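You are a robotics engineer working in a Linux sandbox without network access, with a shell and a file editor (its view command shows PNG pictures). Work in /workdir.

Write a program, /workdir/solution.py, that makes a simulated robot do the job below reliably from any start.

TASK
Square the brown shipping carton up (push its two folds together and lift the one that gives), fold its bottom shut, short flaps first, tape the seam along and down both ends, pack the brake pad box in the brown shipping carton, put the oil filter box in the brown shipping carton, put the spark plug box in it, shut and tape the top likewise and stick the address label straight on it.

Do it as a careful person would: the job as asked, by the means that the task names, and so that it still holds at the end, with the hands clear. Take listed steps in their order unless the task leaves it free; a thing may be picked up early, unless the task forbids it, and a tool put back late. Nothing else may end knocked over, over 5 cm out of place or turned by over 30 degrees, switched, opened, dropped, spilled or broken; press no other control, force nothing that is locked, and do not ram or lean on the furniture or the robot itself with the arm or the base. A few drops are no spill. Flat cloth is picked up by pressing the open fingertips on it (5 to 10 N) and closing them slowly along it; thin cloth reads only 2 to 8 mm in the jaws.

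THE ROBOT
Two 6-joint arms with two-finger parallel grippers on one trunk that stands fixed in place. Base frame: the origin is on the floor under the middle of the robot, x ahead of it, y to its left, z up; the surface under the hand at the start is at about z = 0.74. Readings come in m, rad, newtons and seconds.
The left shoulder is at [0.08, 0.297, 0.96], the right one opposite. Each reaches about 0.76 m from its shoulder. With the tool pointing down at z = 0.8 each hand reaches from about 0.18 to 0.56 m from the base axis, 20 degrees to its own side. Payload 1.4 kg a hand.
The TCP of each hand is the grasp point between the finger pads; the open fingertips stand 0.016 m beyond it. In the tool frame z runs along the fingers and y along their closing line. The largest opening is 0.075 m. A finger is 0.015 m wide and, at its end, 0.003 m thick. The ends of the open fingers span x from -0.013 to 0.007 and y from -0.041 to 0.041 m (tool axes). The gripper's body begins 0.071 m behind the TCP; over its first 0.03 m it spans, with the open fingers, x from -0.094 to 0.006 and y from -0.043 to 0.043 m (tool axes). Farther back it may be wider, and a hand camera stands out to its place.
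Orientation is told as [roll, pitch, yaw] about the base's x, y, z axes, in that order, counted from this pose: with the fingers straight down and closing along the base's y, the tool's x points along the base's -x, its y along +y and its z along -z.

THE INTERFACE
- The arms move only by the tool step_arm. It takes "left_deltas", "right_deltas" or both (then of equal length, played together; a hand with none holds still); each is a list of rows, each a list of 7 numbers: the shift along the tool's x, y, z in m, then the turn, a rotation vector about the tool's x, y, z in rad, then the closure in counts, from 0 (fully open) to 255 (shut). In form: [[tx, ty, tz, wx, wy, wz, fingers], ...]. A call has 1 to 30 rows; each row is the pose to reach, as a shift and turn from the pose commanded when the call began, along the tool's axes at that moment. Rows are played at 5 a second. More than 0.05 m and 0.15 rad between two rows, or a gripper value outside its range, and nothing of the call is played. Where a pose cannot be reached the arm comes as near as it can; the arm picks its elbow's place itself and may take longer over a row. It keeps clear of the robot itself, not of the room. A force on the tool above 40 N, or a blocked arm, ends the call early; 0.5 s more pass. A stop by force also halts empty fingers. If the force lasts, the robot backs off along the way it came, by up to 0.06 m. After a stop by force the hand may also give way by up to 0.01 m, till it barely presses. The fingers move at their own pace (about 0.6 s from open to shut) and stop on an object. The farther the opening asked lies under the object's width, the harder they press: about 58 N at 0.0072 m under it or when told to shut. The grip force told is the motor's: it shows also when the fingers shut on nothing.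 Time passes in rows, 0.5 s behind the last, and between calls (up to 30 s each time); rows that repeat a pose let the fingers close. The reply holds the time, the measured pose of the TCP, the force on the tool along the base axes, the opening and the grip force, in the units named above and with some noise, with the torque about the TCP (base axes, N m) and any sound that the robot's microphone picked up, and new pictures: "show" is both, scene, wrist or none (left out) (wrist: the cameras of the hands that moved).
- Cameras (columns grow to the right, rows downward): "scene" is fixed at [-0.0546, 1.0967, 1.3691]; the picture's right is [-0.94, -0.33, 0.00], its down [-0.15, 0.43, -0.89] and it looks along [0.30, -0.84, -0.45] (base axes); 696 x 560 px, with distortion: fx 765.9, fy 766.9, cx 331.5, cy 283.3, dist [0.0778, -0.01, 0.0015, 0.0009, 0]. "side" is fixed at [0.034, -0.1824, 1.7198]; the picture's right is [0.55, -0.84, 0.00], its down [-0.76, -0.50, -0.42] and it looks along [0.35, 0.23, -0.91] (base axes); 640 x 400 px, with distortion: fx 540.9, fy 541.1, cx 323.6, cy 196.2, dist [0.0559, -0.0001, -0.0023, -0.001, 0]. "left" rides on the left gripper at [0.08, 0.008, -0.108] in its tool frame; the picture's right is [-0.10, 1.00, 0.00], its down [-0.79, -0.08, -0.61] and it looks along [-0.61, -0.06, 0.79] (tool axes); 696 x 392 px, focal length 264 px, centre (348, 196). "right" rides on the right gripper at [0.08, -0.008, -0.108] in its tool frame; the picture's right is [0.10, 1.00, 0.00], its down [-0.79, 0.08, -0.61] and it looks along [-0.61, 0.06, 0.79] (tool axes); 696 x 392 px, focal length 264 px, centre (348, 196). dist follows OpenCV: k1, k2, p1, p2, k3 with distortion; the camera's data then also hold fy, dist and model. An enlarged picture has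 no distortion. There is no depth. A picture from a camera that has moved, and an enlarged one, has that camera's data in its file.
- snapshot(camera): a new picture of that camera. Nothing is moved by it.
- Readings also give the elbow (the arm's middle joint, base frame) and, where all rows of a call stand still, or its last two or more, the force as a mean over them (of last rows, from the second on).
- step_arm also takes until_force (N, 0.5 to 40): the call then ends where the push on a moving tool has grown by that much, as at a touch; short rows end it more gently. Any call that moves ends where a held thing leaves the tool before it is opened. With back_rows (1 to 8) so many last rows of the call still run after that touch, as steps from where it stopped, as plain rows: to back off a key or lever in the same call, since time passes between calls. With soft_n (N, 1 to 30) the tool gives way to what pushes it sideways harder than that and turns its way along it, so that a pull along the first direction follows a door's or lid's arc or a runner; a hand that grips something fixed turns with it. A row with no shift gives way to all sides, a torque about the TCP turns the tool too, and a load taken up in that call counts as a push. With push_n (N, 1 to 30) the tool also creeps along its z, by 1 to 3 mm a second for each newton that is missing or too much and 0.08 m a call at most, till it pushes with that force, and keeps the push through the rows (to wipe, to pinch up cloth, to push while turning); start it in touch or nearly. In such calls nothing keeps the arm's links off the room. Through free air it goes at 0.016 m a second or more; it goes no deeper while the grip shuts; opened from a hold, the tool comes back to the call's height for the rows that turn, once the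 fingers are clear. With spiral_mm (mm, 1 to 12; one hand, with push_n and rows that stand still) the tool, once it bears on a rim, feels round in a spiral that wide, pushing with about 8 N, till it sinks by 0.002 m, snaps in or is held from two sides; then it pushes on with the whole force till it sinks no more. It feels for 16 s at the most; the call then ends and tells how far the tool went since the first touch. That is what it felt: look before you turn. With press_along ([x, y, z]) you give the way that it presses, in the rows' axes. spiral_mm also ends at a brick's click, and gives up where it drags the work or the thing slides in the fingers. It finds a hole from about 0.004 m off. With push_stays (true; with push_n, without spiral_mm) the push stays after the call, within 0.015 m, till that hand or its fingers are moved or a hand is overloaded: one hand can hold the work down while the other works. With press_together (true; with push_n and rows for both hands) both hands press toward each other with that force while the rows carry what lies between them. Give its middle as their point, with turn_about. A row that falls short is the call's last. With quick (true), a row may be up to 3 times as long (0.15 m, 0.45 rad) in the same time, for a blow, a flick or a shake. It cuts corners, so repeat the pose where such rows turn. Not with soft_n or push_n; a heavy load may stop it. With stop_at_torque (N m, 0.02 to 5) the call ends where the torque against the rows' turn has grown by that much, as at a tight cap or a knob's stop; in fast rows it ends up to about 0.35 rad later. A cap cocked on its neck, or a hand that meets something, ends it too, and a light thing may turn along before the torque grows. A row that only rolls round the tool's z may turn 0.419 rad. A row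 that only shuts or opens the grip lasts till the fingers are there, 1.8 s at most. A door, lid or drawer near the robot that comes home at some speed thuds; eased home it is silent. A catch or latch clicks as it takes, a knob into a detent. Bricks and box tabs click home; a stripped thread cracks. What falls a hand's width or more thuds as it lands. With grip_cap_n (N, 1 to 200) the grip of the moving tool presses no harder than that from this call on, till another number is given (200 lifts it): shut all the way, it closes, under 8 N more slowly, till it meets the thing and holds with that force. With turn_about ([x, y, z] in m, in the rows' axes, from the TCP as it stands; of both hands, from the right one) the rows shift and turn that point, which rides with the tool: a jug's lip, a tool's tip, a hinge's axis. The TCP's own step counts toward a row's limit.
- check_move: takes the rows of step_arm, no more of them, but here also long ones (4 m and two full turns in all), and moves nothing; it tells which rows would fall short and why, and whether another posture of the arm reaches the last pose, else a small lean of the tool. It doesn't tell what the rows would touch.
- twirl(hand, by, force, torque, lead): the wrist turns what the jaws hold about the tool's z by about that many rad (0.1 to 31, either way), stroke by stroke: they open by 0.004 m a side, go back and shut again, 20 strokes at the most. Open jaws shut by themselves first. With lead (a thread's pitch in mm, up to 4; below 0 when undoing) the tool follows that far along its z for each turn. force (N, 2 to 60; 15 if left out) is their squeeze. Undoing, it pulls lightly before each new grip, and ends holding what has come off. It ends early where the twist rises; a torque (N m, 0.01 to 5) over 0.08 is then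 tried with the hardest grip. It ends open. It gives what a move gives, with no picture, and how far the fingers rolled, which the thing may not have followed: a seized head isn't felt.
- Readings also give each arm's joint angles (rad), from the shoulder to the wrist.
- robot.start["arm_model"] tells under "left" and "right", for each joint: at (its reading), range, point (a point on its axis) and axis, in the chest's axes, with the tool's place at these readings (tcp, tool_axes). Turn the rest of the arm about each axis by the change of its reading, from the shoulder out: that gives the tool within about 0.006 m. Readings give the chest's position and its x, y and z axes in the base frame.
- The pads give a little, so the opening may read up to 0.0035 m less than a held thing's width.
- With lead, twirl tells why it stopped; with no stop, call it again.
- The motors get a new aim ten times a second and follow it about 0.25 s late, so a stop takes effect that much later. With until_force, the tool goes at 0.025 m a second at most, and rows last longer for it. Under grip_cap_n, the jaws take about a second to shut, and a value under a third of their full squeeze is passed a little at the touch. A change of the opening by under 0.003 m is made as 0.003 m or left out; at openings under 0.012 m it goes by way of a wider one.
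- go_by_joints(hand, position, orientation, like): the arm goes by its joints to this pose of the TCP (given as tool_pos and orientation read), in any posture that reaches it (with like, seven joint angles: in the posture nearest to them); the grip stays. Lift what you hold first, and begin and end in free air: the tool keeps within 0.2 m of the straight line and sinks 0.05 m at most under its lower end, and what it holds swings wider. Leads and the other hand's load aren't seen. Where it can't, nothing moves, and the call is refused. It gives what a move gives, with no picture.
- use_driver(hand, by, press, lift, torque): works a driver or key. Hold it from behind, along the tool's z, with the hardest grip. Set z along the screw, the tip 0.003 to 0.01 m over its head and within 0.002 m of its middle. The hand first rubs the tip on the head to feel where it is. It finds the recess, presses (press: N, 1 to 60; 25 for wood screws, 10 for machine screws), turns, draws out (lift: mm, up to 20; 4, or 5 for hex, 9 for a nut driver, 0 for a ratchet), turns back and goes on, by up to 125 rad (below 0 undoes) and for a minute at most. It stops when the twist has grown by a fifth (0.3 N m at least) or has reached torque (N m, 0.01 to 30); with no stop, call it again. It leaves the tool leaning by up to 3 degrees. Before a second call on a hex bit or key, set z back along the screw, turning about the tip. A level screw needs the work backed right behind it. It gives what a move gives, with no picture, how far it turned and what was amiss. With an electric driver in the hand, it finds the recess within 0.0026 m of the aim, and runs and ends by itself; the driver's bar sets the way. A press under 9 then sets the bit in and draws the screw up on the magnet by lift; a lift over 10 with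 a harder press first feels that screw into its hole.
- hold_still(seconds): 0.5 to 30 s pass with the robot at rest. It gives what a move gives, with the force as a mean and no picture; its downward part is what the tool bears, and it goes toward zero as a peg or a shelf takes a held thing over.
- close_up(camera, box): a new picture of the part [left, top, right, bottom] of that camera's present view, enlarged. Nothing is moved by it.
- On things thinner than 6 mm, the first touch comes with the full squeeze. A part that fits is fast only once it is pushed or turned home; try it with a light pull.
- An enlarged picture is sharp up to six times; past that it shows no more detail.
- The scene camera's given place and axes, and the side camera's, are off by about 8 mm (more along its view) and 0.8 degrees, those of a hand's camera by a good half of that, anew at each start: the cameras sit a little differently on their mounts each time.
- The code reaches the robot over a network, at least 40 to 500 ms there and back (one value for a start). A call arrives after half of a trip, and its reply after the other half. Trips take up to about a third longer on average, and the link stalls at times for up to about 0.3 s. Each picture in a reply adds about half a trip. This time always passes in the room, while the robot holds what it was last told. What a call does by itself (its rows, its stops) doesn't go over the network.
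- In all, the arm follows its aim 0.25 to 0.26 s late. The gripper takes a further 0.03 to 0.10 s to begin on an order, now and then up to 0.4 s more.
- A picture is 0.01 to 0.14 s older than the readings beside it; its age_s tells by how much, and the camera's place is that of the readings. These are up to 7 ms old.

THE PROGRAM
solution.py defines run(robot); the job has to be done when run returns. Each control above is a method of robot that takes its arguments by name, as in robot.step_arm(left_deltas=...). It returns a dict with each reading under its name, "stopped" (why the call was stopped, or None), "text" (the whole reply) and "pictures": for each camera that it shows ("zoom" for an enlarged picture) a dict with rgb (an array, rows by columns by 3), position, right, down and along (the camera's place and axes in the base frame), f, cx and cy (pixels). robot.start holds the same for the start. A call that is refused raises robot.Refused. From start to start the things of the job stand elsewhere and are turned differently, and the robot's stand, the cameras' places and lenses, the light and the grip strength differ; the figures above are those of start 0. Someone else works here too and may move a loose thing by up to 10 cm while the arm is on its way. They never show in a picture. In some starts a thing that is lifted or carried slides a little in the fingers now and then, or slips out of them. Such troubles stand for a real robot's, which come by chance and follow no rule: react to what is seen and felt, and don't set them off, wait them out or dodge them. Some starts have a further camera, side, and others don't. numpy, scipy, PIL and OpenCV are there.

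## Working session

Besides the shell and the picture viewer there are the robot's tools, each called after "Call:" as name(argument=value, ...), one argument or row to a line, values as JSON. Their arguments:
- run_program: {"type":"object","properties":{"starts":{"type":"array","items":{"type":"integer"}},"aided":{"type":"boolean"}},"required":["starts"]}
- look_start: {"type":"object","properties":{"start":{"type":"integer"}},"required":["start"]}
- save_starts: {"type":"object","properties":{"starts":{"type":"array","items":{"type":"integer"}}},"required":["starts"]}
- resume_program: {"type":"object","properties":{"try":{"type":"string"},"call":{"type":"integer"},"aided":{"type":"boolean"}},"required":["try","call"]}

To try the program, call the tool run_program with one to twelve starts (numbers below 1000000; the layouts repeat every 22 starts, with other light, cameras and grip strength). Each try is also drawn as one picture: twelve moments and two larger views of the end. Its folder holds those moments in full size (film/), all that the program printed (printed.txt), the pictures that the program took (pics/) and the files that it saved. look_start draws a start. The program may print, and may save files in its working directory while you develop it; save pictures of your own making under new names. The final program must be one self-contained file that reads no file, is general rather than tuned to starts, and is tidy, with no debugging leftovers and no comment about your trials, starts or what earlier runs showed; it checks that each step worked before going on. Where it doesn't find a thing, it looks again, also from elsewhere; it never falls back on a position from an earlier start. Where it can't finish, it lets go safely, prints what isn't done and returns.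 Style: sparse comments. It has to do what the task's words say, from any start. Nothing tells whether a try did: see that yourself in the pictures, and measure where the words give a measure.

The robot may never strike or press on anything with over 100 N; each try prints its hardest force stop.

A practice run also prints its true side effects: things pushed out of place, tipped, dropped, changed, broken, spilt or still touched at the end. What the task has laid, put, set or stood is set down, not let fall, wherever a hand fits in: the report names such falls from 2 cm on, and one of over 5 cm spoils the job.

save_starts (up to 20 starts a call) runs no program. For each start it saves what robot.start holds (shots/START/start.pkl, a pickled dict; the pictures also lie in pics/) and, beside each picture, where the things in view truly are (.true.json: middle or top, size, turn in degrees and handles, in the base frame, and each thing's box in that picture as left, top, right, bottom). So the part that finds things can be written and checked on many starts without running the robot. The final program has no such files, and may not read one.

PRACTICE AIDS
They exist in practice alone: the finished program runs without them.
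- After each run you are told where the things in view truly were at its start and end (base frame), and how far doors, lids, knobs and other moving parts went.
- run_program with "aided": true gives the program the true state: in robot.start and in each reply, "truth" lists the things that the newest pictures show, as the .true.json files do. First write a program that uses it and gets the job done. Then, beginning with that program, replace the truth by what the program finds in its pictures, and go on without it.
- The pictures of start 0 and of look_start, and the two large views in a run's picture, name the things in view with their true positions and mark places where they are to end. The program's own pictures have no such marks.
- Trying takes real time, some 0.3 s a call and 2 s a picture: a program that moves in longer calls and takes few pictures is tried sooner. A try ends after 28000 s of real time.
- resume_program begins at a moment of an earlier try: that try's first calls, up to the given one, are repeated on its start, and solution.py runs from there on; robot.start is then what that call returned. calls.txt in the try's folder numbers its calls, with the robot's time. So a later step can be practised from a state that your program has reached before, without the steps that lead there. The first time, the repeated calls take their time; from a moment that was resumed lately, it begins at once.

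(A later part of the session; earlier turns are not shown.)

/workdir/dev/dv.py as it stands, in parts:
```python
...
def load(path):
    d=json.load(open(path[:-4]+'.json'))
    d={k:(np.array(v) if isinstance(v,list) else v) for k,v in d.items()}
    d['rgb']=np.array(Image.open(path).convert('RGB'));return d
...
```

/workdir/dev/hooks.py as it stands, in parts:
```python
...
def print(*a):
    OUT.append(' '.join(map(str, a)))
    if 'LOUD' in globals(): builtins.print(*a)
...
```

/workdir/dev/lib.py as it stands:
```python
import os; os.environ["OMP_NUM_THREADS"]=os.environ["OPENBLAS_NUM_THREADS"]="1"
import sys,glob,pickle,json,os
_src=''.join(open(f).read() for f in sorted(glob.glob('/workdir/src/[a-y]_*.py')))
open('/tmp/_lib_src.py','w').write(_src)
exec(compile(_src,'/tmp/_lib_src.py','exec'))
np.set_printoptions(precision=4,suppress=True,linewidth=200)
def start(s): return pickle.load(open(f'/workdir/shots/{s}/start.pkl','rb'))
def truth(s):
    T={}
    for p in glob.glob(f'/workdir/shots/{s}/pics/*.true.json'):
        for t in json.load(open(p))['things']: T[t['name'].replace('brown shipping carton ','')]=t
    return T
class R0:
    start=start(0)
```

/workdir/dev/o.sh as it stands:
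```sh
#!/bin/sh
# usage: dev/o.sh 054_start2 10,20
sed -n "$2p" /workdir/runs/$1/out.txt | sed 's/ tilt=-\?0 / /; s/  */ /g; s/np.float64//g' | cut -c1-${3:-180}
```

```bash
cd /workdir && sh dev/o.sh 056_start1 28,75 200; echo; sh dev/o.sh 056_start4 335,360 200
```

```text
shift oil filter box left -0.2 [0.47 0.34 0.74]
see 7 #82 oil filter box 0.56 1 0 -2 1s
set down [0.0016 0.0031 0.0013]
see 8 #96 oil filter box 0.55 3 -4 -1 1s
see 9 #100 carton 0.85 2 -1 0 -1 0 0 0 0 0 0 0 0 0 2s
park spark plug box False 50 0.6
shift spark plug box left 0 [0.56 0.31 0.74]
see 10 #106 spark plug box 0.82 2 -1 0 1s
set down [-0.0004 -0.0003 0.0013]
see 11 #120 spark plug box 0.79 3 -1 0 2s
see 12 #124 carton 0.84 2 -1 0 -1 0 0 0 0 0 0 0 0 0 5s
MARK 01_bring 124 t 160.9
see 13 #130 carton 0.84 1 0 0 0 0 0 0 0 0 0 0 0 0 2s
see 14 #141 carton 0.84 1 0 0 0 0 0 0 0 0 0 0 0 0 4s
MARK 02_slide 141 t 187.9
see 15 #147 carton 0.78 2 0 0 0 0 0 0 0 0 0 0 0 0 5s
#155 open f=8 aim=2 angle=2.5 reach=-0.005 left=-0.000 le=[0 0 0] re=[-5 5 1]: th=2 c=[402 -93 746] yaw=-1 turn=0 FL=[0 6 6] FR=[ 4 -9 -2]
#156 open f=12 aim=4 angle=4.5 reach=-0.006 left=-0.001 le=[-1 -1 0] re=[-6 6 0]: th=2 c=[401 -93 749] yaw=-1 turn=-0 tilt=-1 FL=[0 9 4] FR=[ 2 -11 -2]
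#157 open f=15 aim=7 angle=6.7 reach=-0.006 left=-0.000 le=[0 0 0] re=[-8 6 -2]: th=2 c=[401 -93 751] yaw=-2 turn=0 tilt=-2 FL=[ 0 13 3] FR=[ 0 -14 -4]
#158 open f=18 aim=11 angle=10.1 reach=-0.005 left=-0.000 le=[-1 0 0] re=[-8 5 -2]: th=2 c=[401 -92 756] yaw=-2 turn=-0 tilt=-3 FL=[ 0 15 4] FR=[ -1 -17 -2]
#159 open f=22 aim=16 angle=14.6 reach=-0.004 left=-0.000 le=[-1 0 0] re=[-8 3 -4]: th=2 c=[401 -92 762] yaw=-2 turn=-0 tilt=-5 FL=[ 1 18 5] FR=[ -1 -21 -3]
#160 open f=26 aim=22 angle=21.7 reach=-0.006 left=-0.000 le=[-1 0 0] re=[-9 5 -4]: th=20 c=[400 -88 770] yaw=-2 turn=-0 FL=[ 0 21 5] FR=[ 0 -22 3]
#161 open f=22 aim=33 angle=31.9 reach=-0.005 left=0.000 le=[-1 0 0] re=[-9 3 -5]: th=30 c=[400 -82 781] yaw=-2 turn=0 FL=[ 0 15 5] FR=[ 0 -18 4]
#162 open f=18 aim=43 angle=42.4 reach=-0.003 left=-0.000 le=[0 0 0] re=[-7 0 -3]: th=40 c=[400 -75 792] yaw=-2 turn=0 FL=[ 0 12 3] FR=[ 0 -13 5]
#163 open f=14 aim=54 angle=54.0 reach=-0.001 left=-0.000 le=[0 0 0] re=[-7 1 -1]: th=53 c=[401 -64 804] yaw=-2 turn=0 FL=[-2 10 3] FR=[ 0 -10 6]
#164 open f=12 aim=66 angle=66.7 reach=0.001 left=-0.000 le=[0 0 0] re=[-6 2 2]: th=66 c=[401 -50 812] yaw=-2 turn=-0 FL=[2 6 4] FR=[-1 -7 7]
#169 bent le=[0 2 1] re=[-20 -27 -23]: th=24 c=[411 137 774] yaw=-8 turn=0 FL=[ 0 -1 -2] FR=[-4 -6 1]
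#171 free le=[0 2 1] re=[4 1 4]: th=24 c=[411 137 774] yaw=-8 turn=0 FL=[ 0 0 -2] FR=[ 0 2 -2]
see 16 #175 carton 0.83 1 0 0 0 0 0 0 0 0 0 0 0 0 3s
MARK 03_slide 175 t 235.7
see 17 #182 carton 0.74 2 1 0 0 0 0 0 0 0 0 0 0 0 2s
trying to square the carton: the left hand does not get down to the table
see 18 #192 carton 0.81 2 0 0 0 0 0 0 0 0 0 0 0 0 2s
MARK 04_slide 192 t 258.2
see 19 #198 carton 0.74 2 1 0 0 0 0 0 0 0 0 0 0 0 2s
trying to square the carton: the left hand does not get down to the table
see 20 #208 carton 0.79 2 0 0 0 0 0 0 0 0 0 0 0 0 2s
MARK 05_slide 208 t 278.0
see 21 #214 carton 0.74 2 1 0 0 0 0 0 0 0 0 0 0 0 2s
trying to square the carton: the left hand does not get down to the table
see 22 #224 carton 0.82 2 0 0 0 0 0 0 0 0 0 0 0 0 2s
MARK 06_slide 224 t 298.0
see 23 #230 carton 0.73 2 1 0 0 0 0 0 0 0 0 0 0 0 2s
trying to square the carton: the left hand does not get down to the table
see 24 #240 carton 0.82 2 0 0 0 0 0 0 0 0 0 0 0 0 3s
Stopped: could not square the carton. Not done: square the carton, turn its bottom up, fold the bottom shut, tape the bottom, turn the carton over, pack the goods, fold the top shut, tape the top, put
see 25 #248 carton 0.85 1 0 0 0 0 0 0 0 0 0 0 0 0 3s
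shift gun 1.0

MARK 31_place 762 t 1075.9
label seen 0.0 0.0
label 62.0 0.992
see 72 #769 feeder 0.71 1 2 0 1s
 STOP 771 stopped in row 2 (right hand): the force on the tool passed its limit at 44 N (the reading
trying to stick the label on: stopped in row 2 (right hand): the force on the tool passed its limit at 44 N (the readings are from after the stop); the commanded pose is now the measured one
see 73 #779 carton 0.79 0 0 0 1 0 0 0 0 0 0 0 0 0 2s
label seen 0.0 0.0
label 62.0 0.992
BAD 74 #786 feeder 0.11 1 2 0 1s
BAD 75 #791 feeder 0.29 1 2 0 1s
BAD 76 #796 feeder 0.39 1 2 0 1s
trying to stick the label on: the feeder is not to be seen
see 77 #804 carton 0.85 0 0 0 1 0 0 0 0 0 0 0 0 0 2s
label seen 0.0 0.0
label 62.0 0.992
BAD 78 #809 feeder 0.32 1 2 0 1s
BAD 79 #814 feeder 0.26 1 2 0 1s
BAD 80 #819 feeder 0.15 1 2 0 1s
trying to stick the label on: the feeder is not to be seen
see 81 #827 carton 0.75 0 0 0 1 0 0 0 0 0 0 0 0 0 2s
label seen 0.0 0.0
Stopped: could not stick the label on. Not done: stick the label on.
see 82 #835 carton 0.78 0 0 0 1 0 0 0 0 0 0 0 0 0 2s
MARK 32_move 835 t 1167.4
```

```bash
cd /workdir && cat src/i_fold.py src/l_label.py
```

```text
# ---------------------------------------------------------------- squaring and folding

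class Folder(Worker):
    @staticmethod
    def on_fold(B, angle):
        """The right hand with its fingertips on the fold between the right and back walls, at this wall angle."""
        R = rx(rad(np.interp(deg(angle), (0, 90, 150), (28, 35, 15)))) @ down(0, rad(15))
        return B @ tip_at(vec(0, -LENGTH / 2 - WIDTH * math.cos(angle), BOARD + WIDTH * math.sin(angle)), R, TIP + (0, 0.003, 0))

    @staticmethod
    def backstop(B):
        return B @ tip_at(vec(0, LENGTH / 2 + 0.014, 0), rx(rad(-28)) @ down(0, rad(15)))

    def bend(self, B, start, end, along, backstop=False, speed=0.07):
        """Carries the fold along its arc, bearing on the right wall toward its hinge."""
        wall = B[:3, :3] @ vec(0, -math.cos(end), math.sin(end))
        across = B[:3, :3] @ vec(0, math.sin(end), math.cos(end))
        push = {"right": -along * wall + (3.5 * min(1.0, end) if end > start else 0) * across}
        if backstop:
            push["left"] = -0.8 * (push["right"] @ B[:3, 1]) * B[:3, 1] - 3 * UP
        angles = np.linspace(start, end, 2 + int(abs(end - start) / 0.15))[1:]
        return self.body.move(right=[self.on_fold(B, a) for a in angles], push=push, speed=speed)

    def open_carton(self, height):
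        """Pushes the two folds together and lifts the right one; returns the floor frame if the walls came upright."""
        body, B = self.body, self.carton.floor()
        y, stop = B[:3, 1], self.backstop(B)
        flat = self.carton.angle < rad(6)
        start = rad(2) if flat else self.carton.angle
        inward = y * math.cos(start) - UP * math.sin(start)
        beside = shifted(self.on_fold(B, start), -0.016 * inward)
        self.approach("carton", shifted(stop, 0.035 * UP), shifted(beside, 0.03 * UP), grip=FISTS)
        body.move(shifted(stop, 0.018 * UP), shifted(beside, 0.01 * UP), speed=0.05)
        for side in SIDES[:1 + flat]:
            body.touch(side, -0.03 * UP)
            if body.arm[side].tip[2] > TABLE + 0.009:
                raise Failed(f"the {side} hand does not get down to the table")
        lift = flat * (body.right.tip[2] + height - apply(beside, TIP)[2])
        B = shifted(B, (apply(inv(B), body.left.tip)[1] - 0.003 - LENGTH / 2) * y + lift * UP)
        hook = self.on_fold(B, start)
        body.move(right=[shifted(beside, lift * UP), shifted(hook, -0.013 * inward)], push={"left": -3 * UP}, speed=0.03, hold=1)
        body.settle("right", tolerance=0.002, along=UP, tries=3 * flat)
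        body.move(right=shifted(hook, -0.002 * inward), speed=0.03)
        body.move(right=shifted(hook, -0.007 * inward), speed=0.03, hold=1)
        body.settle("right", tolerance=0.0012, along=UP, tries=5 * flat)
        angle, aim, force = start, start, 8.0
        for _ in range(16):
            self.bend(B, angle, aim, force, True, 0.03 + 0.06 * angle)
            fold = apply(inv(B), apply(body.right.pose, TIP + (0, 0.003, 0))) - (0, -LENGTH / 2, BOARD)
            angle, reach = math.atan2(fold[2], -fold[1]), np.linalg.norm(fold[1:]) - WIDTH
            self.check(f'open f={force:.0f} aim={deg(aim):.0f} angle={deg(angle):.1f} reach={reach:.3f} left={(body.left.tip - apply(body.left.aim, TIP)) @ y:.3f}')
            if reach < -0.022 or angle > rad(55):
                break
            aim = min(max(aim, 1.5 * angle - start / 2) + rad(1.5), angle + rad(11.5))
            force = min(force + 3.5, 29) if angle < rad(15) or reach > 0.004 else max(force - 4, 12)
        opened = angle > rad(55) and abs(reach) < 0.022
        if opened:
            self.bend(B, angle, rad(90), 9, True)
            body.move(left=[shifted(stop, 0.02 * y + 0.02 * UP), shifted(stop, 0.17 * y + 0.16 * UP)], push={"left": STILL}, speed=0.2)
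            return B
        body.move(*(shifted(body.arm[side].aim, (0.02 * SIGN[side] * y + 0.04 * UP)) for side in SIDES), push=SLACK, speed=0.05)
        return None

    def overbend(self, B):
        """Bends the walls well past upright, so that they spring back to about square."""
        body = self.body
        self.bend(B, rad(90), rad(115), 8)
        self.bend(B, rad(115), rad(146), 4)
        body.move(right=body.right.aim, hold=2)
        self.check('bent')
        self.bend(B, rad(146), rad(90), 2, speed=0.1)
        body.move(right=shifted(body.right.aim, 0.04 * UP - 0.02 * B[:3, 1]), push={"right": STILL})
        self.carton.T, self.carton.angle = pose((*B[:2, 3], TABLE + WIDTH / 2 + BOARD), B[:3, :3]), math.pi / 2
        self.check('free')

    @staticmethod
    def on_short_flap(L, side, angle, face=1, radius=0.055):
        """Fingertips on a short flap's outer face, or with a face of -1 on its inner one."""
        s, degrees = SIGN[side], deg(angle)
        roll = np.interp(degrees, (-50, 0, 100, 140), (40, 20, 20, 3)) if face > 0 else np.interp(degrees, (-50, 0), (10, 2))
        inward, outward = vec(0, -s * math.sin(angle), math.cos(angle)), vec(0, s * math.cos(angle), math.sin(angle))
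        point = vec(-0.026, s * (LENGTH + BOARD) / 2, HINGE[side]) + radius * inward + face * (BOARD / 2 + 0.002) * outward
        return L @ tip_at(point, rx(-s * rad(roll)) @ down(0, rad(np.interp(degrees, (90, 130), (15, 0)))))

    def sweep(self, L, start, end, face=1, **args):
        angles = np.radians(np.linspace(start, end, 2 + int(abs(end - start) / 15)))
        self.body.move(**{side: [self.on_short_flap(L, side, a, face) for a in angles] for side in SIDES}, **args)

    def fold_short(self, deepest):
        """Both hands fold the short flaps in, past level by as much as they will spring back."""
        body, L = self.body, self.carton.level()
        start = min(*self.carton.short_flaps(), 80)
        self.approach("carton", **{side: self.on_short_flap(L, side, rad(start - 22)) for side in SIDES}, grip=FISTS)
        self.sweep(L, start - 15, 90, speed=0.07)
        self.sweep(L, 90, deepest, speed=0.06)
        force = 2.5
        for _ in range(4):
            inward = {side: -L[:3, :3] @ vec(0, SIGN[side] * math.cos(rad(deepest)), math.sin(rad(deepest))) for side in SIDES}
            body.move(push={side: force * inward[side] for side in SIDES}, hold=4)
            short = np.mean([(apply(arm.aim, TIP) - arm.tip) @ inward[side] for side, arm in body.arm.items()])
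            force = np.clip(force + 250 * short, 0, 9)
            self.check(f'folded {short:.4f} {force:.1f}')
        for side, arm in body.arm.items():
            _, y, z = apply(inv(L), arm.tip)
            self.carton.fold(min(90, 0.61 * deg(math.atan2(LENGTH / 2 - SIGN[side] * y, z - HINGE[side]) + 0.07)), side)
        print('expected', self.carton.short_flaps())  # dev
        self.sweep(L, deepest, 120, speed=0.1, push=SLACK)
        self.sweep(L, 120, 30, speed=0.12)
        self.check('back')

    def spread_short(self):
        """Bends the short flaps outward to make room for a hand."""
        body, L = self.body, self.carton.level()
        inside = {side: self.on_short_flap(L, side, rad(22), -1) for side in SIDES}
        self.approach("carton", **{side: shifted(T, 0.06 * UP) for side, T in inside.items()}, grip=FISTS)
        body.move(**inside, speed=0.08)
        self.sweep(L, 10, -75, -1, speed=0.06, hold=15)
        self.check('spread')
        self.sweep(L, -75, -5, -1, speed=0.12)
        body.move(**{side: shifted(arm.aim, 0.04 * UP) for side, arm in body.arm.items()})
        self.carton.fold(-28, *SIDES)
        self.eyes.note()
        self.check('back')
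        body.rest()

    def fold_long(self, side):
        """One hand folds the long flap on its side. The other backs the carton on the opposite flap or, once that is folded, astride its hinge."""
        body, L, mate = self.body, self.carton.level(), OTHER[side]
        angle, backed = self.carton.long_flap(side), self.carton.long_flap(mate)
        radius, low = 0.064, np.interp(backed, (0, rad(45)), (0.044, 0.022))
        on_hinge = mate == "left" and backed > rad(35)
        span = {"left": 0.032 if on_hinge else SHUT, "right": 0.06}

        def facing(hand, a):
            return L[:3, :3] @ vec(SIGN[hand] * math.cos(a), 0, math.sin(a))

        def point(hand, a, r):
            return apply(L, (SIGN[hand] * (WIDTH + BOARD) / 2, 0, HINGE["front"])) + r * facing(hand, a + math.pi / 2)

        def on_flap(hand, a, r, off=0.0, R=None):
            return poking(point(hand, a, r) + off * facing(hand, a), posture[hand] if R is None else R, -facing(hand, a), span[hand])

        def backing(off=0.0, R=None):
            R = posture[mate] if R is None else R
            if on_hinge:
                return poking(point(mate, 0, 0) + (off - 0.006) * facing(mate, rad(35)), R, -facing(mate, rad(35)), span[mate])
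            return on_flap(mate, backed + rad(8) * (off == 0), low, off, R)

        def best_posture(hand, clear, working):
            if hand == "right":
                options = [down(0, rad(pitch)) for pitch in (45, 38, 52, 30, 60)]
            else:
                ranges = ((-90,), (25, 38, 50), (55, 45)) if on_hinge else ((0, -110, -90, -130), (40, 15, 55), (20, 0, 35))
                options = [leaning(down(rad(yaw), rad(pitch)), vec(1, 0, 0), rad(lean)) for yaw, pitch, lean in itertools.product(*ranges)]
            R, merit = body.best(hand, L[:3, :3] @ options, lambda R: [clear(R)], width=span[hand],
                                 also=lambda R: min(0.7, body.merit(hand, working(R), ("carton",), span[hand])))
            print('posture', hand, (R[:, 2] @ L[:3, :3]).round(2), round(merit, 2))  # dev
            return R
        posture = {side: best_posture(side, lambda R: on_flap(side, angle, radius, 0.028, R), lambda R: [on_flap(side, a, radius, 0, R) for a in (angle, 0.8, 1.57)]),
                   mate: best_posture(mate, lambda R: backing(0.028, R), lambda R: [backing(0, R)])}
        self.approach("carton", **{side: on_flap(side, angle, radius, 0.025), mate: backing(0.025)}, grip=span)
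        body.move(**{side: on_flap(side, angle, radius, 0.006), mate: backing(0.006)}, speed=0.05, hold=1)
        body.settle(*SIDES, along=UP)
        angle, slant, force, give = angle + rad(6), rad(35) if on_hinge else min(backed + rad(8), rad(50)), 6.0, STILL
        body.move(**{side: on_flap(side, angle, radius), mate: backing()}, speed=0.05)
        for _ in range(12):
            aim = angle + rad(14)
            push = {side: -force * facing(side, angle + rad(6)), mate: -force * math.cos(angle + rad(6)) / math.cos(slant) * facing(mate, slant)}
            body.move(**{side: shifted(on_flap(side, aim, 0.064 - 0.006 * aim), give / 2)}, push=push, speed=0.06, hold=1, rows=2)
            give = ((body.arm[mate].tip - apply(body.arm[mate].aim, TIP)) @ facing(mate, slant) / math.cos(slant) + 0.002) * facing(mate, 0)
            tip = point(side, aim, 0.064 - 0.006 * aim) + body.arm[side].tip - apply(body.arm[side].aim, TIP) - give / 2 - point(side, 0, 0)
            radius = math.hypot(tip @ L[:3, 0], tip[2])
            angle = math.atan2(-tip @ facing(side, 0), tip[2]) - 0.002 / radius
            force = np.clip(force + 10 * (aim - angle - 0.05), 3, 15)
            self.check(f'fold {deg(angle):.0f} f={force:.1f} r={radius:.3f} give={give @ L[:3, 0]:.3f}')
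            slipped = not 0.04 < radius < FLAP or np.linalg.norm(give) > 0.02
            if slipped or angle > rad(62):
                break
        L = shifted(L, give)
        if not slipped and angle > rad(62):
            radius, angle = min(radius, 0.066), math.pi / 2
            body.move(**{side: on_flap(side, angle, radius)}, push={side: -max(8, force) * UP, mate: STILL}, speed=0.05)
            body.move(**{mate: backing(0.02)}, hold=12)
            self.check('flat')
        back = [on_flap(side, a, radius, 0.003) for a in np.linspace(angle, angle / 2, 4)]
        body.move(**{side: back, mate: backing(0.02)}, push=SLACK, speed=0.06)
        body.move(**{side: on_flap(side, angle / 2, radius, 0.045), mate: backing(0.05)})
        self.carton.fold(0.56 * deg(angle), self.carton.long_wall(side))
        self.check('back')


# ---------------------------------------------------------------- the label

class Labeller(Worker):
    THIRD, PINCHED = LABEL[0] / 3, 0.024
    SPOT = pose((-0.024, 0.004, LID), rz(rad(90)))

    @staticmethod
    def pointing(pitch):
        """The hand pointing ahead and down with one finger over the other."""
        return axes(vec(math.cos(pitch), 0, -math.sin(pitch)), y=UP)

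    def taking(self, pitch):
        """Poses in front of the label's free end, round it, holding it, and away with it."""
        R, crease = self.pointing(pitch), vec(-0.026 - self.THIRD / 2, 0, FEEDER[2])
        held = crease - self.PINCHED * R[:, 2]
        points = [crease - (self.PINCHED + 0.028, 0, 0), crease - (self.PINCHED, 0, 0), held, held + (-0.02, 0, 0.04), held + (-0.02, 0, 0.12)]
        return [self.eyes.pose("feeder") @ tip_at(p, R) for p in points]

    def laying(self, M, pitch):
        """Poses that land the label's hanging end and then lay it flat round the middle of the frame."""
        R = self.pointing(pitch)
        points = [vec(LABEL[0] / 2 - 2 * self.THIRD * math.cos(a), 0, 2 * self.THIRD * math.sin(a)) - self.PINCHED * R[:, 2]
                  for a in np.linspace(pitch + rad(17), 0, 5)]
        return [M @ tip_at(p, R) for p in [points[0] + 0.03 * UP] + points]

    def seen_on(self, T, half):
        """The points of a level rectangle that look like the label, in its frame, and their share of the label's area."""
        points = np.mgrid[-half[0]:half[0]:0.003, -half[1]:half[1]:0.003, 0:1].reshape(3, -1).T
        shown = self.eyes.showing(apply(T, points), "white")
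        print('label seen', (shown > 0.5).sum() * 0.003 ** 2 / LABEL[:2].prod(), shown.mask.mean())  # dev
        return points[shown.filled(0) > 0.5], (shown.filled(0) > 0.5).sum() * 0.003 ** 2 / LABEL[:2].prod()

    def on_lid(self):
        return self.seen_on(shifted(self.carton.level(), LID * UP), (WIDTH / 2, LENGTH / 2))

    def stuck(self):
        return not self.body.right.load and self.on_lid()[1] > 0.3

    def inspect(self):
        _, sides, turn = cv2.minAreaRect(self.on_lid()[0][:, :2].astype(np.float32))
        print('label at', self.on_lid()[0].mean(0), np.round(sides, 3), round(wrap(turn, 90), 1))  # dev
        if abs(wrap(turn, 90)) > 10:
            raise Failed("the label lies askew")

    def take(self):
        body = self.body
        pitch, merit = body.best("right", np.radians([30, 38, 46, 54, 62]), self.taking, ignore=("feeder",), width=0.035)
        print('label', deg(pitch), merit)  # dev
        self.approach("feeder", right=self.taking(pitch)[0], grip={"right": 0.035})
        _, around, holding, *away = self.taking(pitch)
        body.move(right=around, speed=0.03, hold=1)
        body.move(right=holding, grip={"right": SHUT}, rows=3, hold=4)
        body.move(right=away, speed=0.05)
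        self.eyes.snap()
        if self.seen_on(self.eyes.pose("feeder") @ pose((-0.0265, 0, FEEDER[2])), LABEL / 2)[1] > 0.85:
            raise Failed("the label is still on the feeder")
        body.right.load, body.right.carried = "label", np.array([(0, -0.015, 0.07, 0.045)])

    def stick(self):
        body = self.body
        if not body.right.load:
            self.take()
        M = self.carton.level() @ self.SPOT
        pitch, merit = body.best("right", np.radians([38, 30, 46]), lambda pitch: self.laying(M, pitch), ignore=("carton",), width=0.012)
        print('lay', deg(pitch), merit)  # dev
        self.approach("carton", right=self.laying(M, pitch)[0])
        M = self.carton.level() @ self.SPOT
        lowering = self.laying(M, pitch)
        body.move(right=lowering, speed=0.03, hold=1)
        body.right.let_go()
        self.check('laid')
        spots = [apply(M, (k * self.THIRD, side * 0.018, 0)) for k in (0, 1, -1) for side in (1, -1)]
        options = [leaning(down(rad(yaw), rad(pitch)), M[:3, 0], rad(lean)) for lean in (20, 0, 35) for yaw in (-40, -90, 0) for pitch in (15, 35)]
        R, merit = body.best("left", options, lambda R: [tip_at(p + 0.02 * UP, R) for p in spots[:4]], ignore=("carton",), width=0, alone=False)
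        print('press', merit)  # dev
        body.go(left=tip_at(spots[0] + 0.03 * UP, R), grip={"left": SHUT})
        for k, spot in enumerate(spots):
            body.move(left=tip_at(spot + 0.015 * UP, R))
            body.move(left=tip_at(spot, R), push={"left": -6 * UP}, speed=0.03, hold=2)
            if k == 1:
                body.grip("right", 0.012)
                body.move(right=shifted(body.right.aim, -0.035 * M[:3, 0] + 0.005 * UP), speed=0.03)
                body.move(right=shifted(body.right.aim, -0.05 * M[:3, 0] + 0.06 * UP))
            body.move(left=tip_at(spot + 0.015 * UP, R), push={"left": STILL})
        self.check('stuck')
        body.rest()
```

```bash
cd /workdir/dev && python3 lg.py ../runs/056_start1 164 171 left right carton | cut -c1-250; python3 lg.py ../runs/056_start1 182 187 left carton | cut -c1-250; echo; python3 lg.py ../runs/056_start0 219 227 right carton | cut -c1-250;  echo; python3 lg.py ../runs/056_start4 146 152 right carton | cut -c1-250
```

```text
164 step t=221.5 n=2 | l tip=[0.399 0.087 0.742] e=[0 0 0] F=[2 6 4] w=0.0 g=37.6 | r tip=[ 0.398 -0.188  0.879] e=[-6  2  2] F=[-1 -7  7] w=0.0 g=40.6 | brown shi [0.402, -0.019, 0.742] y-92.0 t0  
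165 step t=223.4 n=6 | l tip=[0.399 0.087 0.741] e=[0 0 0] F=[1 2 5] w=0.0 g=37.1 | r tip=[ 0.4   -0.123  0.894] e=[-4  5  4] F=[-2 -3  7] w=0.0 g=40.8 | brown shi [0.402, -0.02, 0.743] y-92.0 t1  
166 step t=225.6 n=7 | l tip=[0.406 0.26  0.901] e=[3 2 1] F=[ 1  0 -2] w=0.0 g=37.8 | r tip=[ 0.4   -0.123  0.894] e=[-4  5  4] F=[-1 -2  8] w=0.0 g=40.6 | brown shi [0.402, -0.02, 0.742] y-92.0 t0  
167 step t=227.5 n=6 | l tip=[0.402 0.259 0.901] e=[0 2 1] F=[ 0  0 -2] w=0.0 g=37.8 | r tip=[ 0.379 -0.087  0.843] e=[-23 -21 -32] F=[-5 -3 -1] w=0.0 g=40.8 | brown shi [0.409, 0.126, 0.742] y-97.0 t0  
168 step t=229.8 n=8 | l tip=[0.402 0.259 0.901] e=[0 2 1] F=[ 1  0 -2] w=0.0 g=37.7 | r tip=[ 0.383 -0.033  0.801] e=[-20 -27 -23] F=[-4 -6  1] w=0.0 g=40.3 | brown shi [0.42, 0.205, 0.742] y-98.0 t0  
169 step t=231.1 n=3 | l tip=[0.402 0.259 0.901] e=[0 2 1] F=[ 0 -1 -2] w=0.0 g=37.8 | r tip=[ 0.383 -0.033  0.801] e=[-20 -27 -23] F=[-4 -6  1] w=0.0 g=40.8 | brown shi [0.42, 0.205, 0.742] y-98.0 t0  
170 step t=234.6 n=14 | l tip=[0.402 0.259 0.901] e=[0 2 1] F=[ 0  0 -1] w=0.0 g=37.4 | r tip=[ 0.395 -0.133  0.879] e=[ -8  -5 -11] F=[6 1 0] w=0.0 g=41.5 | brown shi [0.42, 0.205, 0.742] y-98.0 t0  
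171 step t=235.7 n=2 | l tip=[0.402 0.259 0.901] e=[0 2 1] F=[ 0  0 -2] w=0.0 g=37.6 | r tip=[ 0.408 -0.147  0.935] e=[4 1 4] F=[ 0  2 -2] w=0.0 g=41.0 | brown shi [0.42, 0.205, 0.742] y-98.0 t0  
182 snap t=None n=0 | brown shi [0.42, 0.205, 0.742] y-98.0 t0  
183 step t=249.0 n=2 | l tip=[0.438 0.321 0.769] e=[ 0 -2 11] F=[-1  0  8] w=0.0 g=38.0 | brown shi [0.42, 0.205, 0.742] y-98.0 t0  
184 step t=250.7 n=7 | l tip=[0.438 0.318 0.77 ] e=[ 0 -4 41] F=[-1  2  1] w=0.0 g=37.4 | brown shi [0.42, 0.205, 0.742] y-98.0 t0  stopped in row 5 (left hand): the force on the tool changed 
185 go_b t=251.5 n=0 | l tip=[0.438 0.318 0.77 ] e=[0 0 0] F=[-1  1  1] w=0.0 g=37.9 | brown shi [0.42, 0.205, 0.742] y-98.0 t0  
186 step t=254.4 n=11 | l tip=[0.438 0.318 0.769] e=[0 0 0] F=[-1  1  0] w=0.0 g=37.8 | brown shi [0.42, 0.205, 0.742] y-98.0 t0  
187 go_b t=255.3 n=0 | l tip=[0.438 0.319 0.77 ] e=[0 1 0] F=[1 0 0] w=0.0 g=37.5 | brown shi [0.42, 0.205, 0.742] y-98.0 t0  

219 step t=280.0 n=4 | r tip=[ 0.362 -0.044  0.85 ] e=[1 6 6] F=[ -1 -10   3] w=0.0 g=44.2 | brown shi [0.379, 0.166, 0.742] y-94.0 t0  
220 step t=281.2 n=3 | r tip=[ 0.364 -0.01   0.876] e=[ 1 10  7] F=[-3 -8  5] w=0.0 g=44.9 | brown shi [0.379, 0.165, 0.742] y-94.0 t0  
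221 step t=283.7 n=9 | r tip=[0.37  0.066 0.895] e=[2 7 4] F=[-3 -4  9] w=0.0 g=44.5 | brown shi [0.379, 0.164, 0.743] y-94.0 t1  
222 step t=285.7 n=7 | r tip=[0.37  0.067 0.895] e=[2 8 4] F=[-2 -4  9] w=0.0 g=45.0 | brown shi [0.378, 0.165, 0.742] y-94.0 t0  
223 step t=287.5 n=6 | r tip=[0.368 0.133 0.876] e=[-5 12 -1] F=[-3 -1  8] w=0.0 g=44.4 | brown shi [0.378, 0.165, 0.742] y-94.0 t0  
224 step t=289.1 n=8 | r tip=[0.365 0.135 0.831] e=[-12 -47   6] F=[4 4 1] w=0.0 g=44.3 | brown shi [0.379, 0.163, 0.742] y-94.0 t0  stopped in row 5 (right hand): the force on the tool passed 
225 go_b t=290.0 n=0 | r tip=[0.366 0.137 0.832] e=[1 1 0] F=[2 4 1] w=0.0 g=44.2 | brown shi [0.379, 0.164, 0.742] y-94.0 t0  
226 step t=292.9 n=11 | r tip=[0.366 0.135 0.885] e=[ 0 -2 -7] F=[ 0  0 -3] w=0.0 g=44.2 | brown shi [0.384, 0.212, 0.742] y-97.0 t0  
227 go_b t=293.7 n=0 | r tip=[0.366 0.134 0.885] e=[ 0 -2 -7] F=[ 0  1 -4] w=0.0 g=43.9 | brown shi [0.384, 0.212, 0.742] y-97.0 t0  

146 step t=199.7 n=3 | r tip=[0.368 0.023 0.881] e=[-3  8  5] F=[-3 -9 12] w=0.0 g=40.4 | brown shi [0.364, 0.187, 0.743] y-88.0 t0  
147 step t=201.7 n=7 | r tip=[0.367 0.091 0.895] e=[-2 11  4] F=[-2 -4  8] w=0.0 g=39.7 | brown shi [0.364, 0.187, 0.743] y-88.0 t1  
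148 step t=203.8 n=7 | r tip=[0.366 0.092 0.895] e=[-2 12  4] F=[-2 -4  8] w=0.0 g=39.8 | brown shi [0.364, 0.187, 0.742] y-88.0 t0  
149 step t=205.7 n=6 | r tip=[0.361 0.156 0.876] e=[-5 13 -1] F=[-3 -1  6] w=0.0 g=39.0 | brown shi [0.364, 0.187, 0.742] y-88.0 t0  
150 step t=207.1 n=8 | r tip=[0.359 0.152 0.831] e=[ -4 -52   6] F=[4 6 0] w=0.0 g=39.4 | brown shi [0.364, 0.179, 0.742] y-88.0 t0  stopped in row 5 (right hand): the force on the tool passed 
151 go_b t=208.0 n=0 | r tip=[0.359 0.152 0.831] e=[0 0 0] F=[1 1 1] w=0.0 g=40.1 | brown shi [0.365, 0.179, 0.742] y-88.0 t0  
152 step t=210.9 n=11 | r tip=[0.359 0.148 0.883] e=[ 0 -3 -7] F=[ 0  1 -3] w=0.0 g=40.0 | brown shi [0.363, 0.22, 0.742] y-90.0 t0  
```

```bash
cd /workdir && grep -h " bent \| free " runs/05[456]_start*/out.txt | sed 's/  */ /g; s/le=\[[^]]*\]//; s/FL=\[[^]]*\]//' | cut -c1-150; cd dev; python3 - <<'E'
import pickle
for s,n in ((0,224),(4,150),(4,771)):
    L=pickle.load(open(f'../runs/056_start{s}/log.pkl','rb'))
    for l in L:
        if l['n'] in (n-1,n): print(s,l['n'],l['r']['stopped'],l['r']['right_joint angles'],l['r']['right_elbow'],[x for x in l['r']['text'].split('\n') if 'hardest' in x or 'joints allow' in x])
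E
```

```text
#181 bent  re=[ -3 -21 -6]: th=135 c=[391 196 797] yaw=-1 turn=-0 tilt=-0  FR=[-5 -7 7]
#183 free  re=[6 3 3]: th=85 c=[391 148 819] yaw=-2 turn=0 tilt=0  FR=[-1 0 -2]
#203 bent  re=[ 2 -10 27]: th=135 c=[405 204 797] yaw=-1 turn=-0 tilt=-0  FR=[-6 -9 14]
#205 free  re=[4 0 4]: th=86 c=[403 149 819] yaw=-2 turn=-0 tilt=0  FR=[-1 0 -1]
#156 bent  re=[ 1 -20 -1]: th=135 c=[441 163 797] yaw=3 turn=0 tilt=-0  FR=[-5 -8 7]
#158 free  re=[2 2 6]: th=84 c=[441 111 819] yaw=1 turn=0 tilt=0  FR=[ 0 0 -1]
#180 bent  re=[ 1 -7 25]: th=135 c=[409 46 797] yaw=-0 turn=-0 tilt=-0  FR=[-5 -7 20]
#182 free  re=[6 2 2]: th=89 c=[404 -33 819] yaw=-0 turn=-0 tilt=0  FR=[ 0 1 -2]
#180 bent  re=[ 3 -18 5]: th=135 c=[384 190 797] yaw=1 turn=-0 tilt=-0  FR=[-4 -8 10]
#182 free  re=[5 3 5]: th=85 c=[383 139 819] yaw=-0 turn=-0 tilt=0  FR=[-2 1 -2]
#169 bent  re=[-20 -27 -23]: th=24 c=[411 137 774] yaw=-8 turn=0 tilt=0  FR=[-4 -6 1]
#171 free  re=[4 1 4]: th=24 c=[411 137 774] yaw=-8 turn=0 tilt=0  FR=[ 0 2 -2]
#183 bent  re=[ -5 -22 -2]: th=135 c=[492 114 796] yaw=-5 turn=-0 tilt=-0  FR=[-7 -7 7]
#185 free  re=[2 0 5]: th=84 c=[487 66 819] yaw=-6 turn=-0 tilt=0  FR=[ 0 1 -2]
#254 bent  re=[ 2 -9 28]: th=135 c=[476 79 796] yaw=5 turn=0 tilt=-0  FR=[-6 -8 14]
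#256 free  re=[5 2 5]: th=88 c=[477 0 819] yaw=5 turn=-0 tilt=0  FR=[ 0 1 -1]
#178 bent  re=[ -9 -19 -8]: th=135 c=[376 179 796] yaw=-2 turn=0 tilt=-0  FR=[-4 -7 7]
#180 free  re=[2 2 4]: th=84 c=[375 130 819] yaw=-2 turn=0 tilt=0  FR=[ 0 0 -2]
#190 bent  re=[ -2 -12 7]: th=135 c=[411 62 797] yaw=-1 turn=-0 tilt=-0  FR=[-4 -6 12]
#192 free  re=[3 1 3]: th=87 c=[412 16 819] yaw=-2 turn=-0 tilt=0  FR=[ 0 0 -3]
#187 bent  re=[ -4 -21 -6]: th=135 c=[434 107 797] yaw=3 turn=0 tilt=-0  FR=[-5 -6 5]
#189 free  re=[6 2 7]: th=84 c=[438 57 818] yaw=3 turn=-0 tilt=-0  FR=[-2 1 -2]
#188 bent  re=[ -3 -20 7]: th=135 c=[404 158 797] yaw=-1 turn=-0 tilt=-0  FR=[-4 -8 11]
#190 free  re=[7 4 4]: th=86 c=[404 108 819] yaw=-2 turn=0 tilt=0  FR=[ 0 1 -2]
#144 bent  re=[-10 -25 -7]: th=135 c=[377 174 796] yaw=-2 turn=0 tilt=-0  FR=[-4 -8 7]
#146 free  re=[1 1 5]: th=84 c=[374 125 818] yaw=-3 turn=-0 tilt=-0  FR=[-1 1 -2]
#157 bent  re=[ -2 -17 2]: th=135 c=[419 142 796] yaw=-3 turn=0 tilt=-0  FR=[-5 -7 10]
#159 free  re=[5 6 5]: th=85 c=[416 94 818] yaw=-4 turn=-0 tilt=0  FR=[-1 1 -2]
0 223 None [0.855, 0.609, 0.0, 1.496, 0.478, 1.48, 1.077] [0.1721, -0.171, 1.176] ["right joints allow a turn about the tool's z of: [0.873, -3.142]"]
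0 224 stopped in row 5 (right hand): the force on the tool passed its limit at 40 N (the readings are from after the stop); the commanded pose is now the measured one [0.894, 0.792, 0.0, 1.288, 0.667, 1.576, 1.094] [0.1899, -0.1381, 1.145] ["right joints allow a turn about the tool's z of: [0.873, -3.316]", 'stops so far: 1, the hardest at 40 N']
4 149 None [0.897, 0.682, 0.0, 1.374, 0.506, 1.436, 0.92] [0.176, -0.1539, 1.165] ["right joints allow a turn about the tool's z of: [1.047, -2.967]"]
4 150 stopped in row 5 (right hand): the force on the tool passed its limit at 40 N (the readings are from after the stop); the commanded pose is now the measured one [0.927, 0.833, 0.0, 1.216, 0.663, 1.532, 0.934] [0.1891, -0.1281, 1.1379] ["right joints allow a turn about the tool's z of: [1.047, -2.967]", 'stops so far: 1, the hardest at 40 N']
4 770 None [-0.028, 0.002, 0.0, 2.611, 0.007, 1.51, 1.396] [0.0811, -0.3009, 1.2241] ["right joints allow a turn about the tool's z of: [0.524, -3.665]", 'stops so far: 1, the hardest at 40 N']
4 771 stopped in row 2 (right hand): the force on the tool passed its limit at 44 N (the readings are from after the stop); the commanded pose is now the measured one [-0.031, -0.03, 0.0, 2.564, 0.021, 1.496, 1.403] [0.0719, -0.3001, 1.224] ["right joints allow a turn about the tool's z of: [0.524, -3.665]", 'stops so far: 2, the hardest at 44 N']
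```

```bash
cd /workdir/dev && python3 lg.py ../runs/056_start4 763 776 right label feeder | grep -v snap | cut -c1-260; grep -n "^label \|^lay \|^press" ../runs/05[3456]_start*/out.txt | grep -v seen | sed 's/..\/runs\///; s/\/out.txt//' | awk '{printf "%s; ", $0} END {print ""}' | cut -c1-2500; sed -n 1,75p ../src/b_arm.py
```

```text
763 step t=1083.8 n=21 | r tip=[ 0.347 -0.26   0.811] e=[-4  0 -4] F=[ 0 -2  3] w=0.0 g=36.2 | address l [0.419, -0.251, 0.815] y-82.0 t0  | label fee [0.445, -0.248, 0.777] y-82.0 t0  
764 step t=1085.2 n=3 | r tip=[ 0.348 -0.261  0.811] e=[-3  0 -4] F=[-1 -2  2] w=0.035 g=0.2 | address l [0.419, -0.251, 0.815] y-82.0 t0  | label fee [0.445, -0.248, 0.777] y-82.0 t0  
765 step t=1086.2 n=2 | r tip=[ 0.349 -0.261  0.813] e=[-1  0 -2] F=[ 4 -2 -2] w=0.035 g=0.1 | address l [0.419, -0.251, 0.815] y-82.0 t0  | label fee [0.445, -0.248, 0.777] y-82.0 t0  
770 step t=1089.8 n=6 | r tip=[ 0.378 -0.256  0.814] e=[ 0 -1 -1] F=[-4  0  2] w=0.035 g=0.0 | address l [0.419, -0.251, 0.815] y-82.0 t0  | label fee [0.445, -0.248, 0.777] y-82.0 t0  
771 step t=1090.8 n=7 | r tip=[ 0.398 -0.255  0.836] e=[ 6 -2  0] F=[2 0 3] w=0.0 g=51.8 | address l [0.44, -0.251, 0.831] y-83.0 t0  | label fee [0.445, -0.248, 0.777] y-82.0 t0  stopped in row 2 (right hand): the force on the tool passed 
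772 go_b t=1091.7 n=0 | r tip=[ 0.398 -0.256  0.837] e=[ 0 -1  0] F=[-4  0  1] w=0.0 g=52.4 | address l [0.439, -0.251, 0.831] y-83.0 t0  | label fee [0.445, -0.248, 0.777] y-82.0 t0  
773 step t=1094.5 n=11 | r tip=[ 0.4   -0.256  0.899] e=[1 0 2] F=[ 1  0 -3] w=0.0 g=51.7 | address l [0.425, -0.252, 0.862] y-83.0 t57  | label fee [0.445, -0.248, 0.777] y-82.0 t0  
774 go_b t=1095.4 n=0 | r tip=[ 0.397 -0.255  0.898] e=[-1  0  1] F=[ 0  1 -3] w=0.0 g=51.9 | address l [0.424, -0.252, 0.861] y-83.0 t56  | label fee [0.445, -0.248, 0.777] y-82.0 t0  
775 step t=1098.2 n=11 | r tip=[ 0.397 -0.255  0.898] e=[-1  0  1] F=[ 0  1 -4] w=0.0 g=51.4 | address l [0.423, -0.252, 0.861] y-83.0 t58  | label fee [0.445, -0.248, 0.777] y-82.0 t0  
053_start13:327:label 38.0 0.998; 053_start13:331:lay 38.0 1.0; 053_start13:334:press 1.0; 053_start13:338:label at [-0.0378 -0.0089  0.    ] -0.19930585299846898; 055_start16:383:label 46.0 0.996; 055_start16:387:lay 38.0 1.0; 055_start16:390:press 1.0; 055_start16:394:label at [-0.0272  0.0039  0.    ] 1.033534481676894; 055_start2:348:label 29.999999999999996 1.0; 055_start2:352:lay 38.0 1.0; 055_start2:355:press 1.0; 055_start2:359:label at [-0.0255  0.0067  0.    ] 2.9563404285386636; 055_start5:351:label 46.0 0.996; 055_start5:355:lay 38.0 1.0; 055_start5:358:press 1.0; 055_start5:362:label at [-0.0274  0.0032  0.    ] 0.2192888257425863; 056_start0:367:label 62.0 0.44172749197914324; 056_start0:373:label 62.0 0.4521925872187821; 056_start0:377:label 62.0 0.5702820057208379; 056_start0:380:lay 38.0 1.0; 056_start0:383:press 1.0; 056_start0:391:label at [-0.0273  0.01    0.    ] [0.111 0.072] 0.0; 056_start10:357:label 54.0 0.994; 056_start10:360:lay 38.0 1.0; 056_start10:363:press 1.0; 056_start10:370:label at [-0.0304  0.0037  0.    ] [0.111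 0.072] 0.0; 056_start11:380:label 29.999999999999996 1.0; 056_start11:383:lay 38.0 1.0; 056_start11:386:press 1.0; 056_start11:393:label at [-0.0332  0.0038  0.    ] [0.111 0.072] 0.0; 056_start14:349:label 62.0 0.6721005856516542; 056_start14:352:lay 38.0 1.0; 056_start14:355:press 1.0; 056_start14:362:label at [-0.0243  0.0085  0.    ] [0.111 0.072] 0.0; 056_start20:347:label 29.999999999999996 1.0; 056_start20:350:lay 38.0 1.0; 056_start20:353:press 1.0; 056_start20:360:label at [-0.0302  0.0023  0.    ] [0.114 0.072] 0.0; 056_start3:343:label 46.0 0.996; 056_start3:346:lay 38.0 1.0; 056_start3:349:press 1.0; 056_start3:356:label at [-0.0303  0.0039  0.    ] [0.111 0.075] 0.0; 056_start4:337:label 62.0 0.992; 056_start4:343:label 62.0 0.992; 056_start4:350:label 62.0 0.992; 056_start7:342:label 38.0 0.998; 056_start7:345:lay 38.0 1.0; 056_start7:348:press 1.0; 056_start7:355:label at [-0.0324  0.0042  0.    ] [0.111 0.075] 0.0; 056_start8:332:label 46.0 0.996; 056_start8:335:lay 38.0 1.0; 056_start8:338:press 1.0; 056_start8:345:label at [-0.0304  0.0064  0.    ] [0.072 0.114] 0.0; 056_start9:330:label 38.0 0.998; 056_start9:333:lay 38.0 1.0; 056_start9:336:press 1.0; 056_start9:343:label at [-0.0335  0.0029  0.    ] [0.114 0.075] 0.0; 


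# ---------------------------------------------------------------- kinematics

BASE = {"left": vec(0.06, 0.3, 0.96), "right": vec(0.06, -0.3, 0.96)}
SIGN = {"left": 1.0, "right": -1.0}
OTHER = {"left": "right", "right": "left"}
UPPER, FORE, FORE_BEND = 0.264, math.hypot(0.245, 0.06), math.atan2(0.06, 0.245)
WRIST, HAND, OFFSET = 0.074, 0.1663, 0.044
LOW = vec(-2.583, -1.536, 0.035, -1.536, 0.035, -2.059)
HIGH = vec(3.019, 2.059, 3.054, 1.536, 3.107, 2.059)
SLOWNESS = vec(2.0, 1.8, 1.8, 1.4, 1.4, 1.3)
TIP = vec(-0.002, 0, 0.016)
REST = {"left": pose((0.3, 0.36, 1.0), down(rad(-45), 0.1)), "right": pose((0.3, -0.4, 1.0), down(rad(40), 0.1))}


def links(side, q):
    """Shoulder, elbow, wrist and hand joints, the hand joint's axis and the tool's pose, for rows of joint angles."""
    q = np.atleast_2d(q)
    s = SIGN[side]
    yaw, fore = -s * q[:, 0], q[:, 1] + q[:, 2] - FORE_BEND
    pitch = q[:, 1] + q[:, 2] + q[:, 3] - math.pi

    def leaning(a):
        return np.stack([np.sin(a) * np.cos(yaw), np.sin(a) * np.sin(yaw), np.cos(a)], -1)

    shoulder = BASE[side] + 0.02 * leaning(0 * yaw + math.pi / 2)
    elbow = shoulder + UPPER * leaning(q[:, 1])
    wrist = elbow + FORE * leaning(fore)
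    cross = wrist - WRIST * leaning(pitch)
    R = Rotation.from_euler("ZYX", np.stack([yaw, pitch, s * (q[:, 4] - math.pi / 2)], -1))
    R = (R * Rotation.from_euler("z", s * q[:, 5:6])).as_matrix()
    T = np.tile(np.eye(4), (len(q), 1, 1))
    T[:, :3, :3] = R @ DOWN_POSE
    T[:, :3, 3] = cross + R @ vec(-OFFSET, 0, -HAND)
    return shoulder, elbow, wrist, cross, leaning(pitch + math.pi / 2), T


def tool(side, q):
    return links(side, q)[-1][0]


def solve(side, T):
    """Joint angles for a tool pose, and how far (rad) they stay inside the arm's limits."""
    s = SIGN[side]
    R = T[:3, :3]
    c = T[:3, 3] - OFFSET * R[:, 0] - HAND * R[:, 2] - BASE[side]
    yaw = math.atan2(c[1], c[0])
    M = rz(-yaw) @ R @ DOWN_POSE
    pitch = math.atan2(M[0, 2], M[2, 2])
    roll = -math.asin(max(-1.0, min(1.0, M[1, 2])))
    spin = math.atan2(M[1, 0], M[1, 1])
    r = math.hypot(c[0], c[1]) - 0.02 + WRIST * math.sin(pitch)
    h = c[2] + WRIST * math.cos(pitch)
    d = math.hypot(r, h)
    cosine = (d * d - UPPER ** 2 - FORE ** 2) / (2 * UPPER * FORE)
    bend = math.acos(max(-1.0, min(1.0, cosine)))
    lean = math.atan2(r, h) - math.atan2(FORE * math.sin(bend), UPPER + FORE * math.cos(bend))
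    elbow = bend + FORE_BEND
    q = vec(-s * yaw, lean, elbow, wrap(pitch - lean - elbow + math.pi), math.pi / 2 + s * roll, s * spin)
    return q, min((q - LOW).min(), (HIGH - q).min(), (UPPER + FORE - d) * 12)


def jacobian(side, q):
    """How the TCP shifts and turns with each joint."""
    T = links(side, q + 1e-5 * np.eye(7, 6, -1))[-1]
    D = T[1:, :3, :3] @ T[0, :3, :3].T
    return np.vstack([(T[1:, :3, 3] - T[0, :3, 3]).T, D[:, 2, 1], D[:, 0, 2], D[:, 1, 0]]) / 1e-5


# Readings are off by joint offsets, a shift and a tilt of the base, and the sag of shoulder and wrist; least so at the hub.
HUB = {side: vec(0.43, 0.33 * SIGN[side], 1.05) for side in SIDES}
HUB_SHIFT = {side: jacobian(side, solve(side, pose(HUB[side], down(-0.4 * SIGN[side])))[0])[:3] for side in SIDES}
USUAL_FLAWS = vec(0, 0.006, 0, 0, 0, 0, 0, 0, 0, 0.0025, -0.011, 0.017, 0.02)
FLAW_SPREAD = vec(0.008, 0.003, 0.007, 0.038, 0.024, 0.036, 0.002, 0.001, 0.001, 0.003, 0.004, 0.005, 0.005)
```

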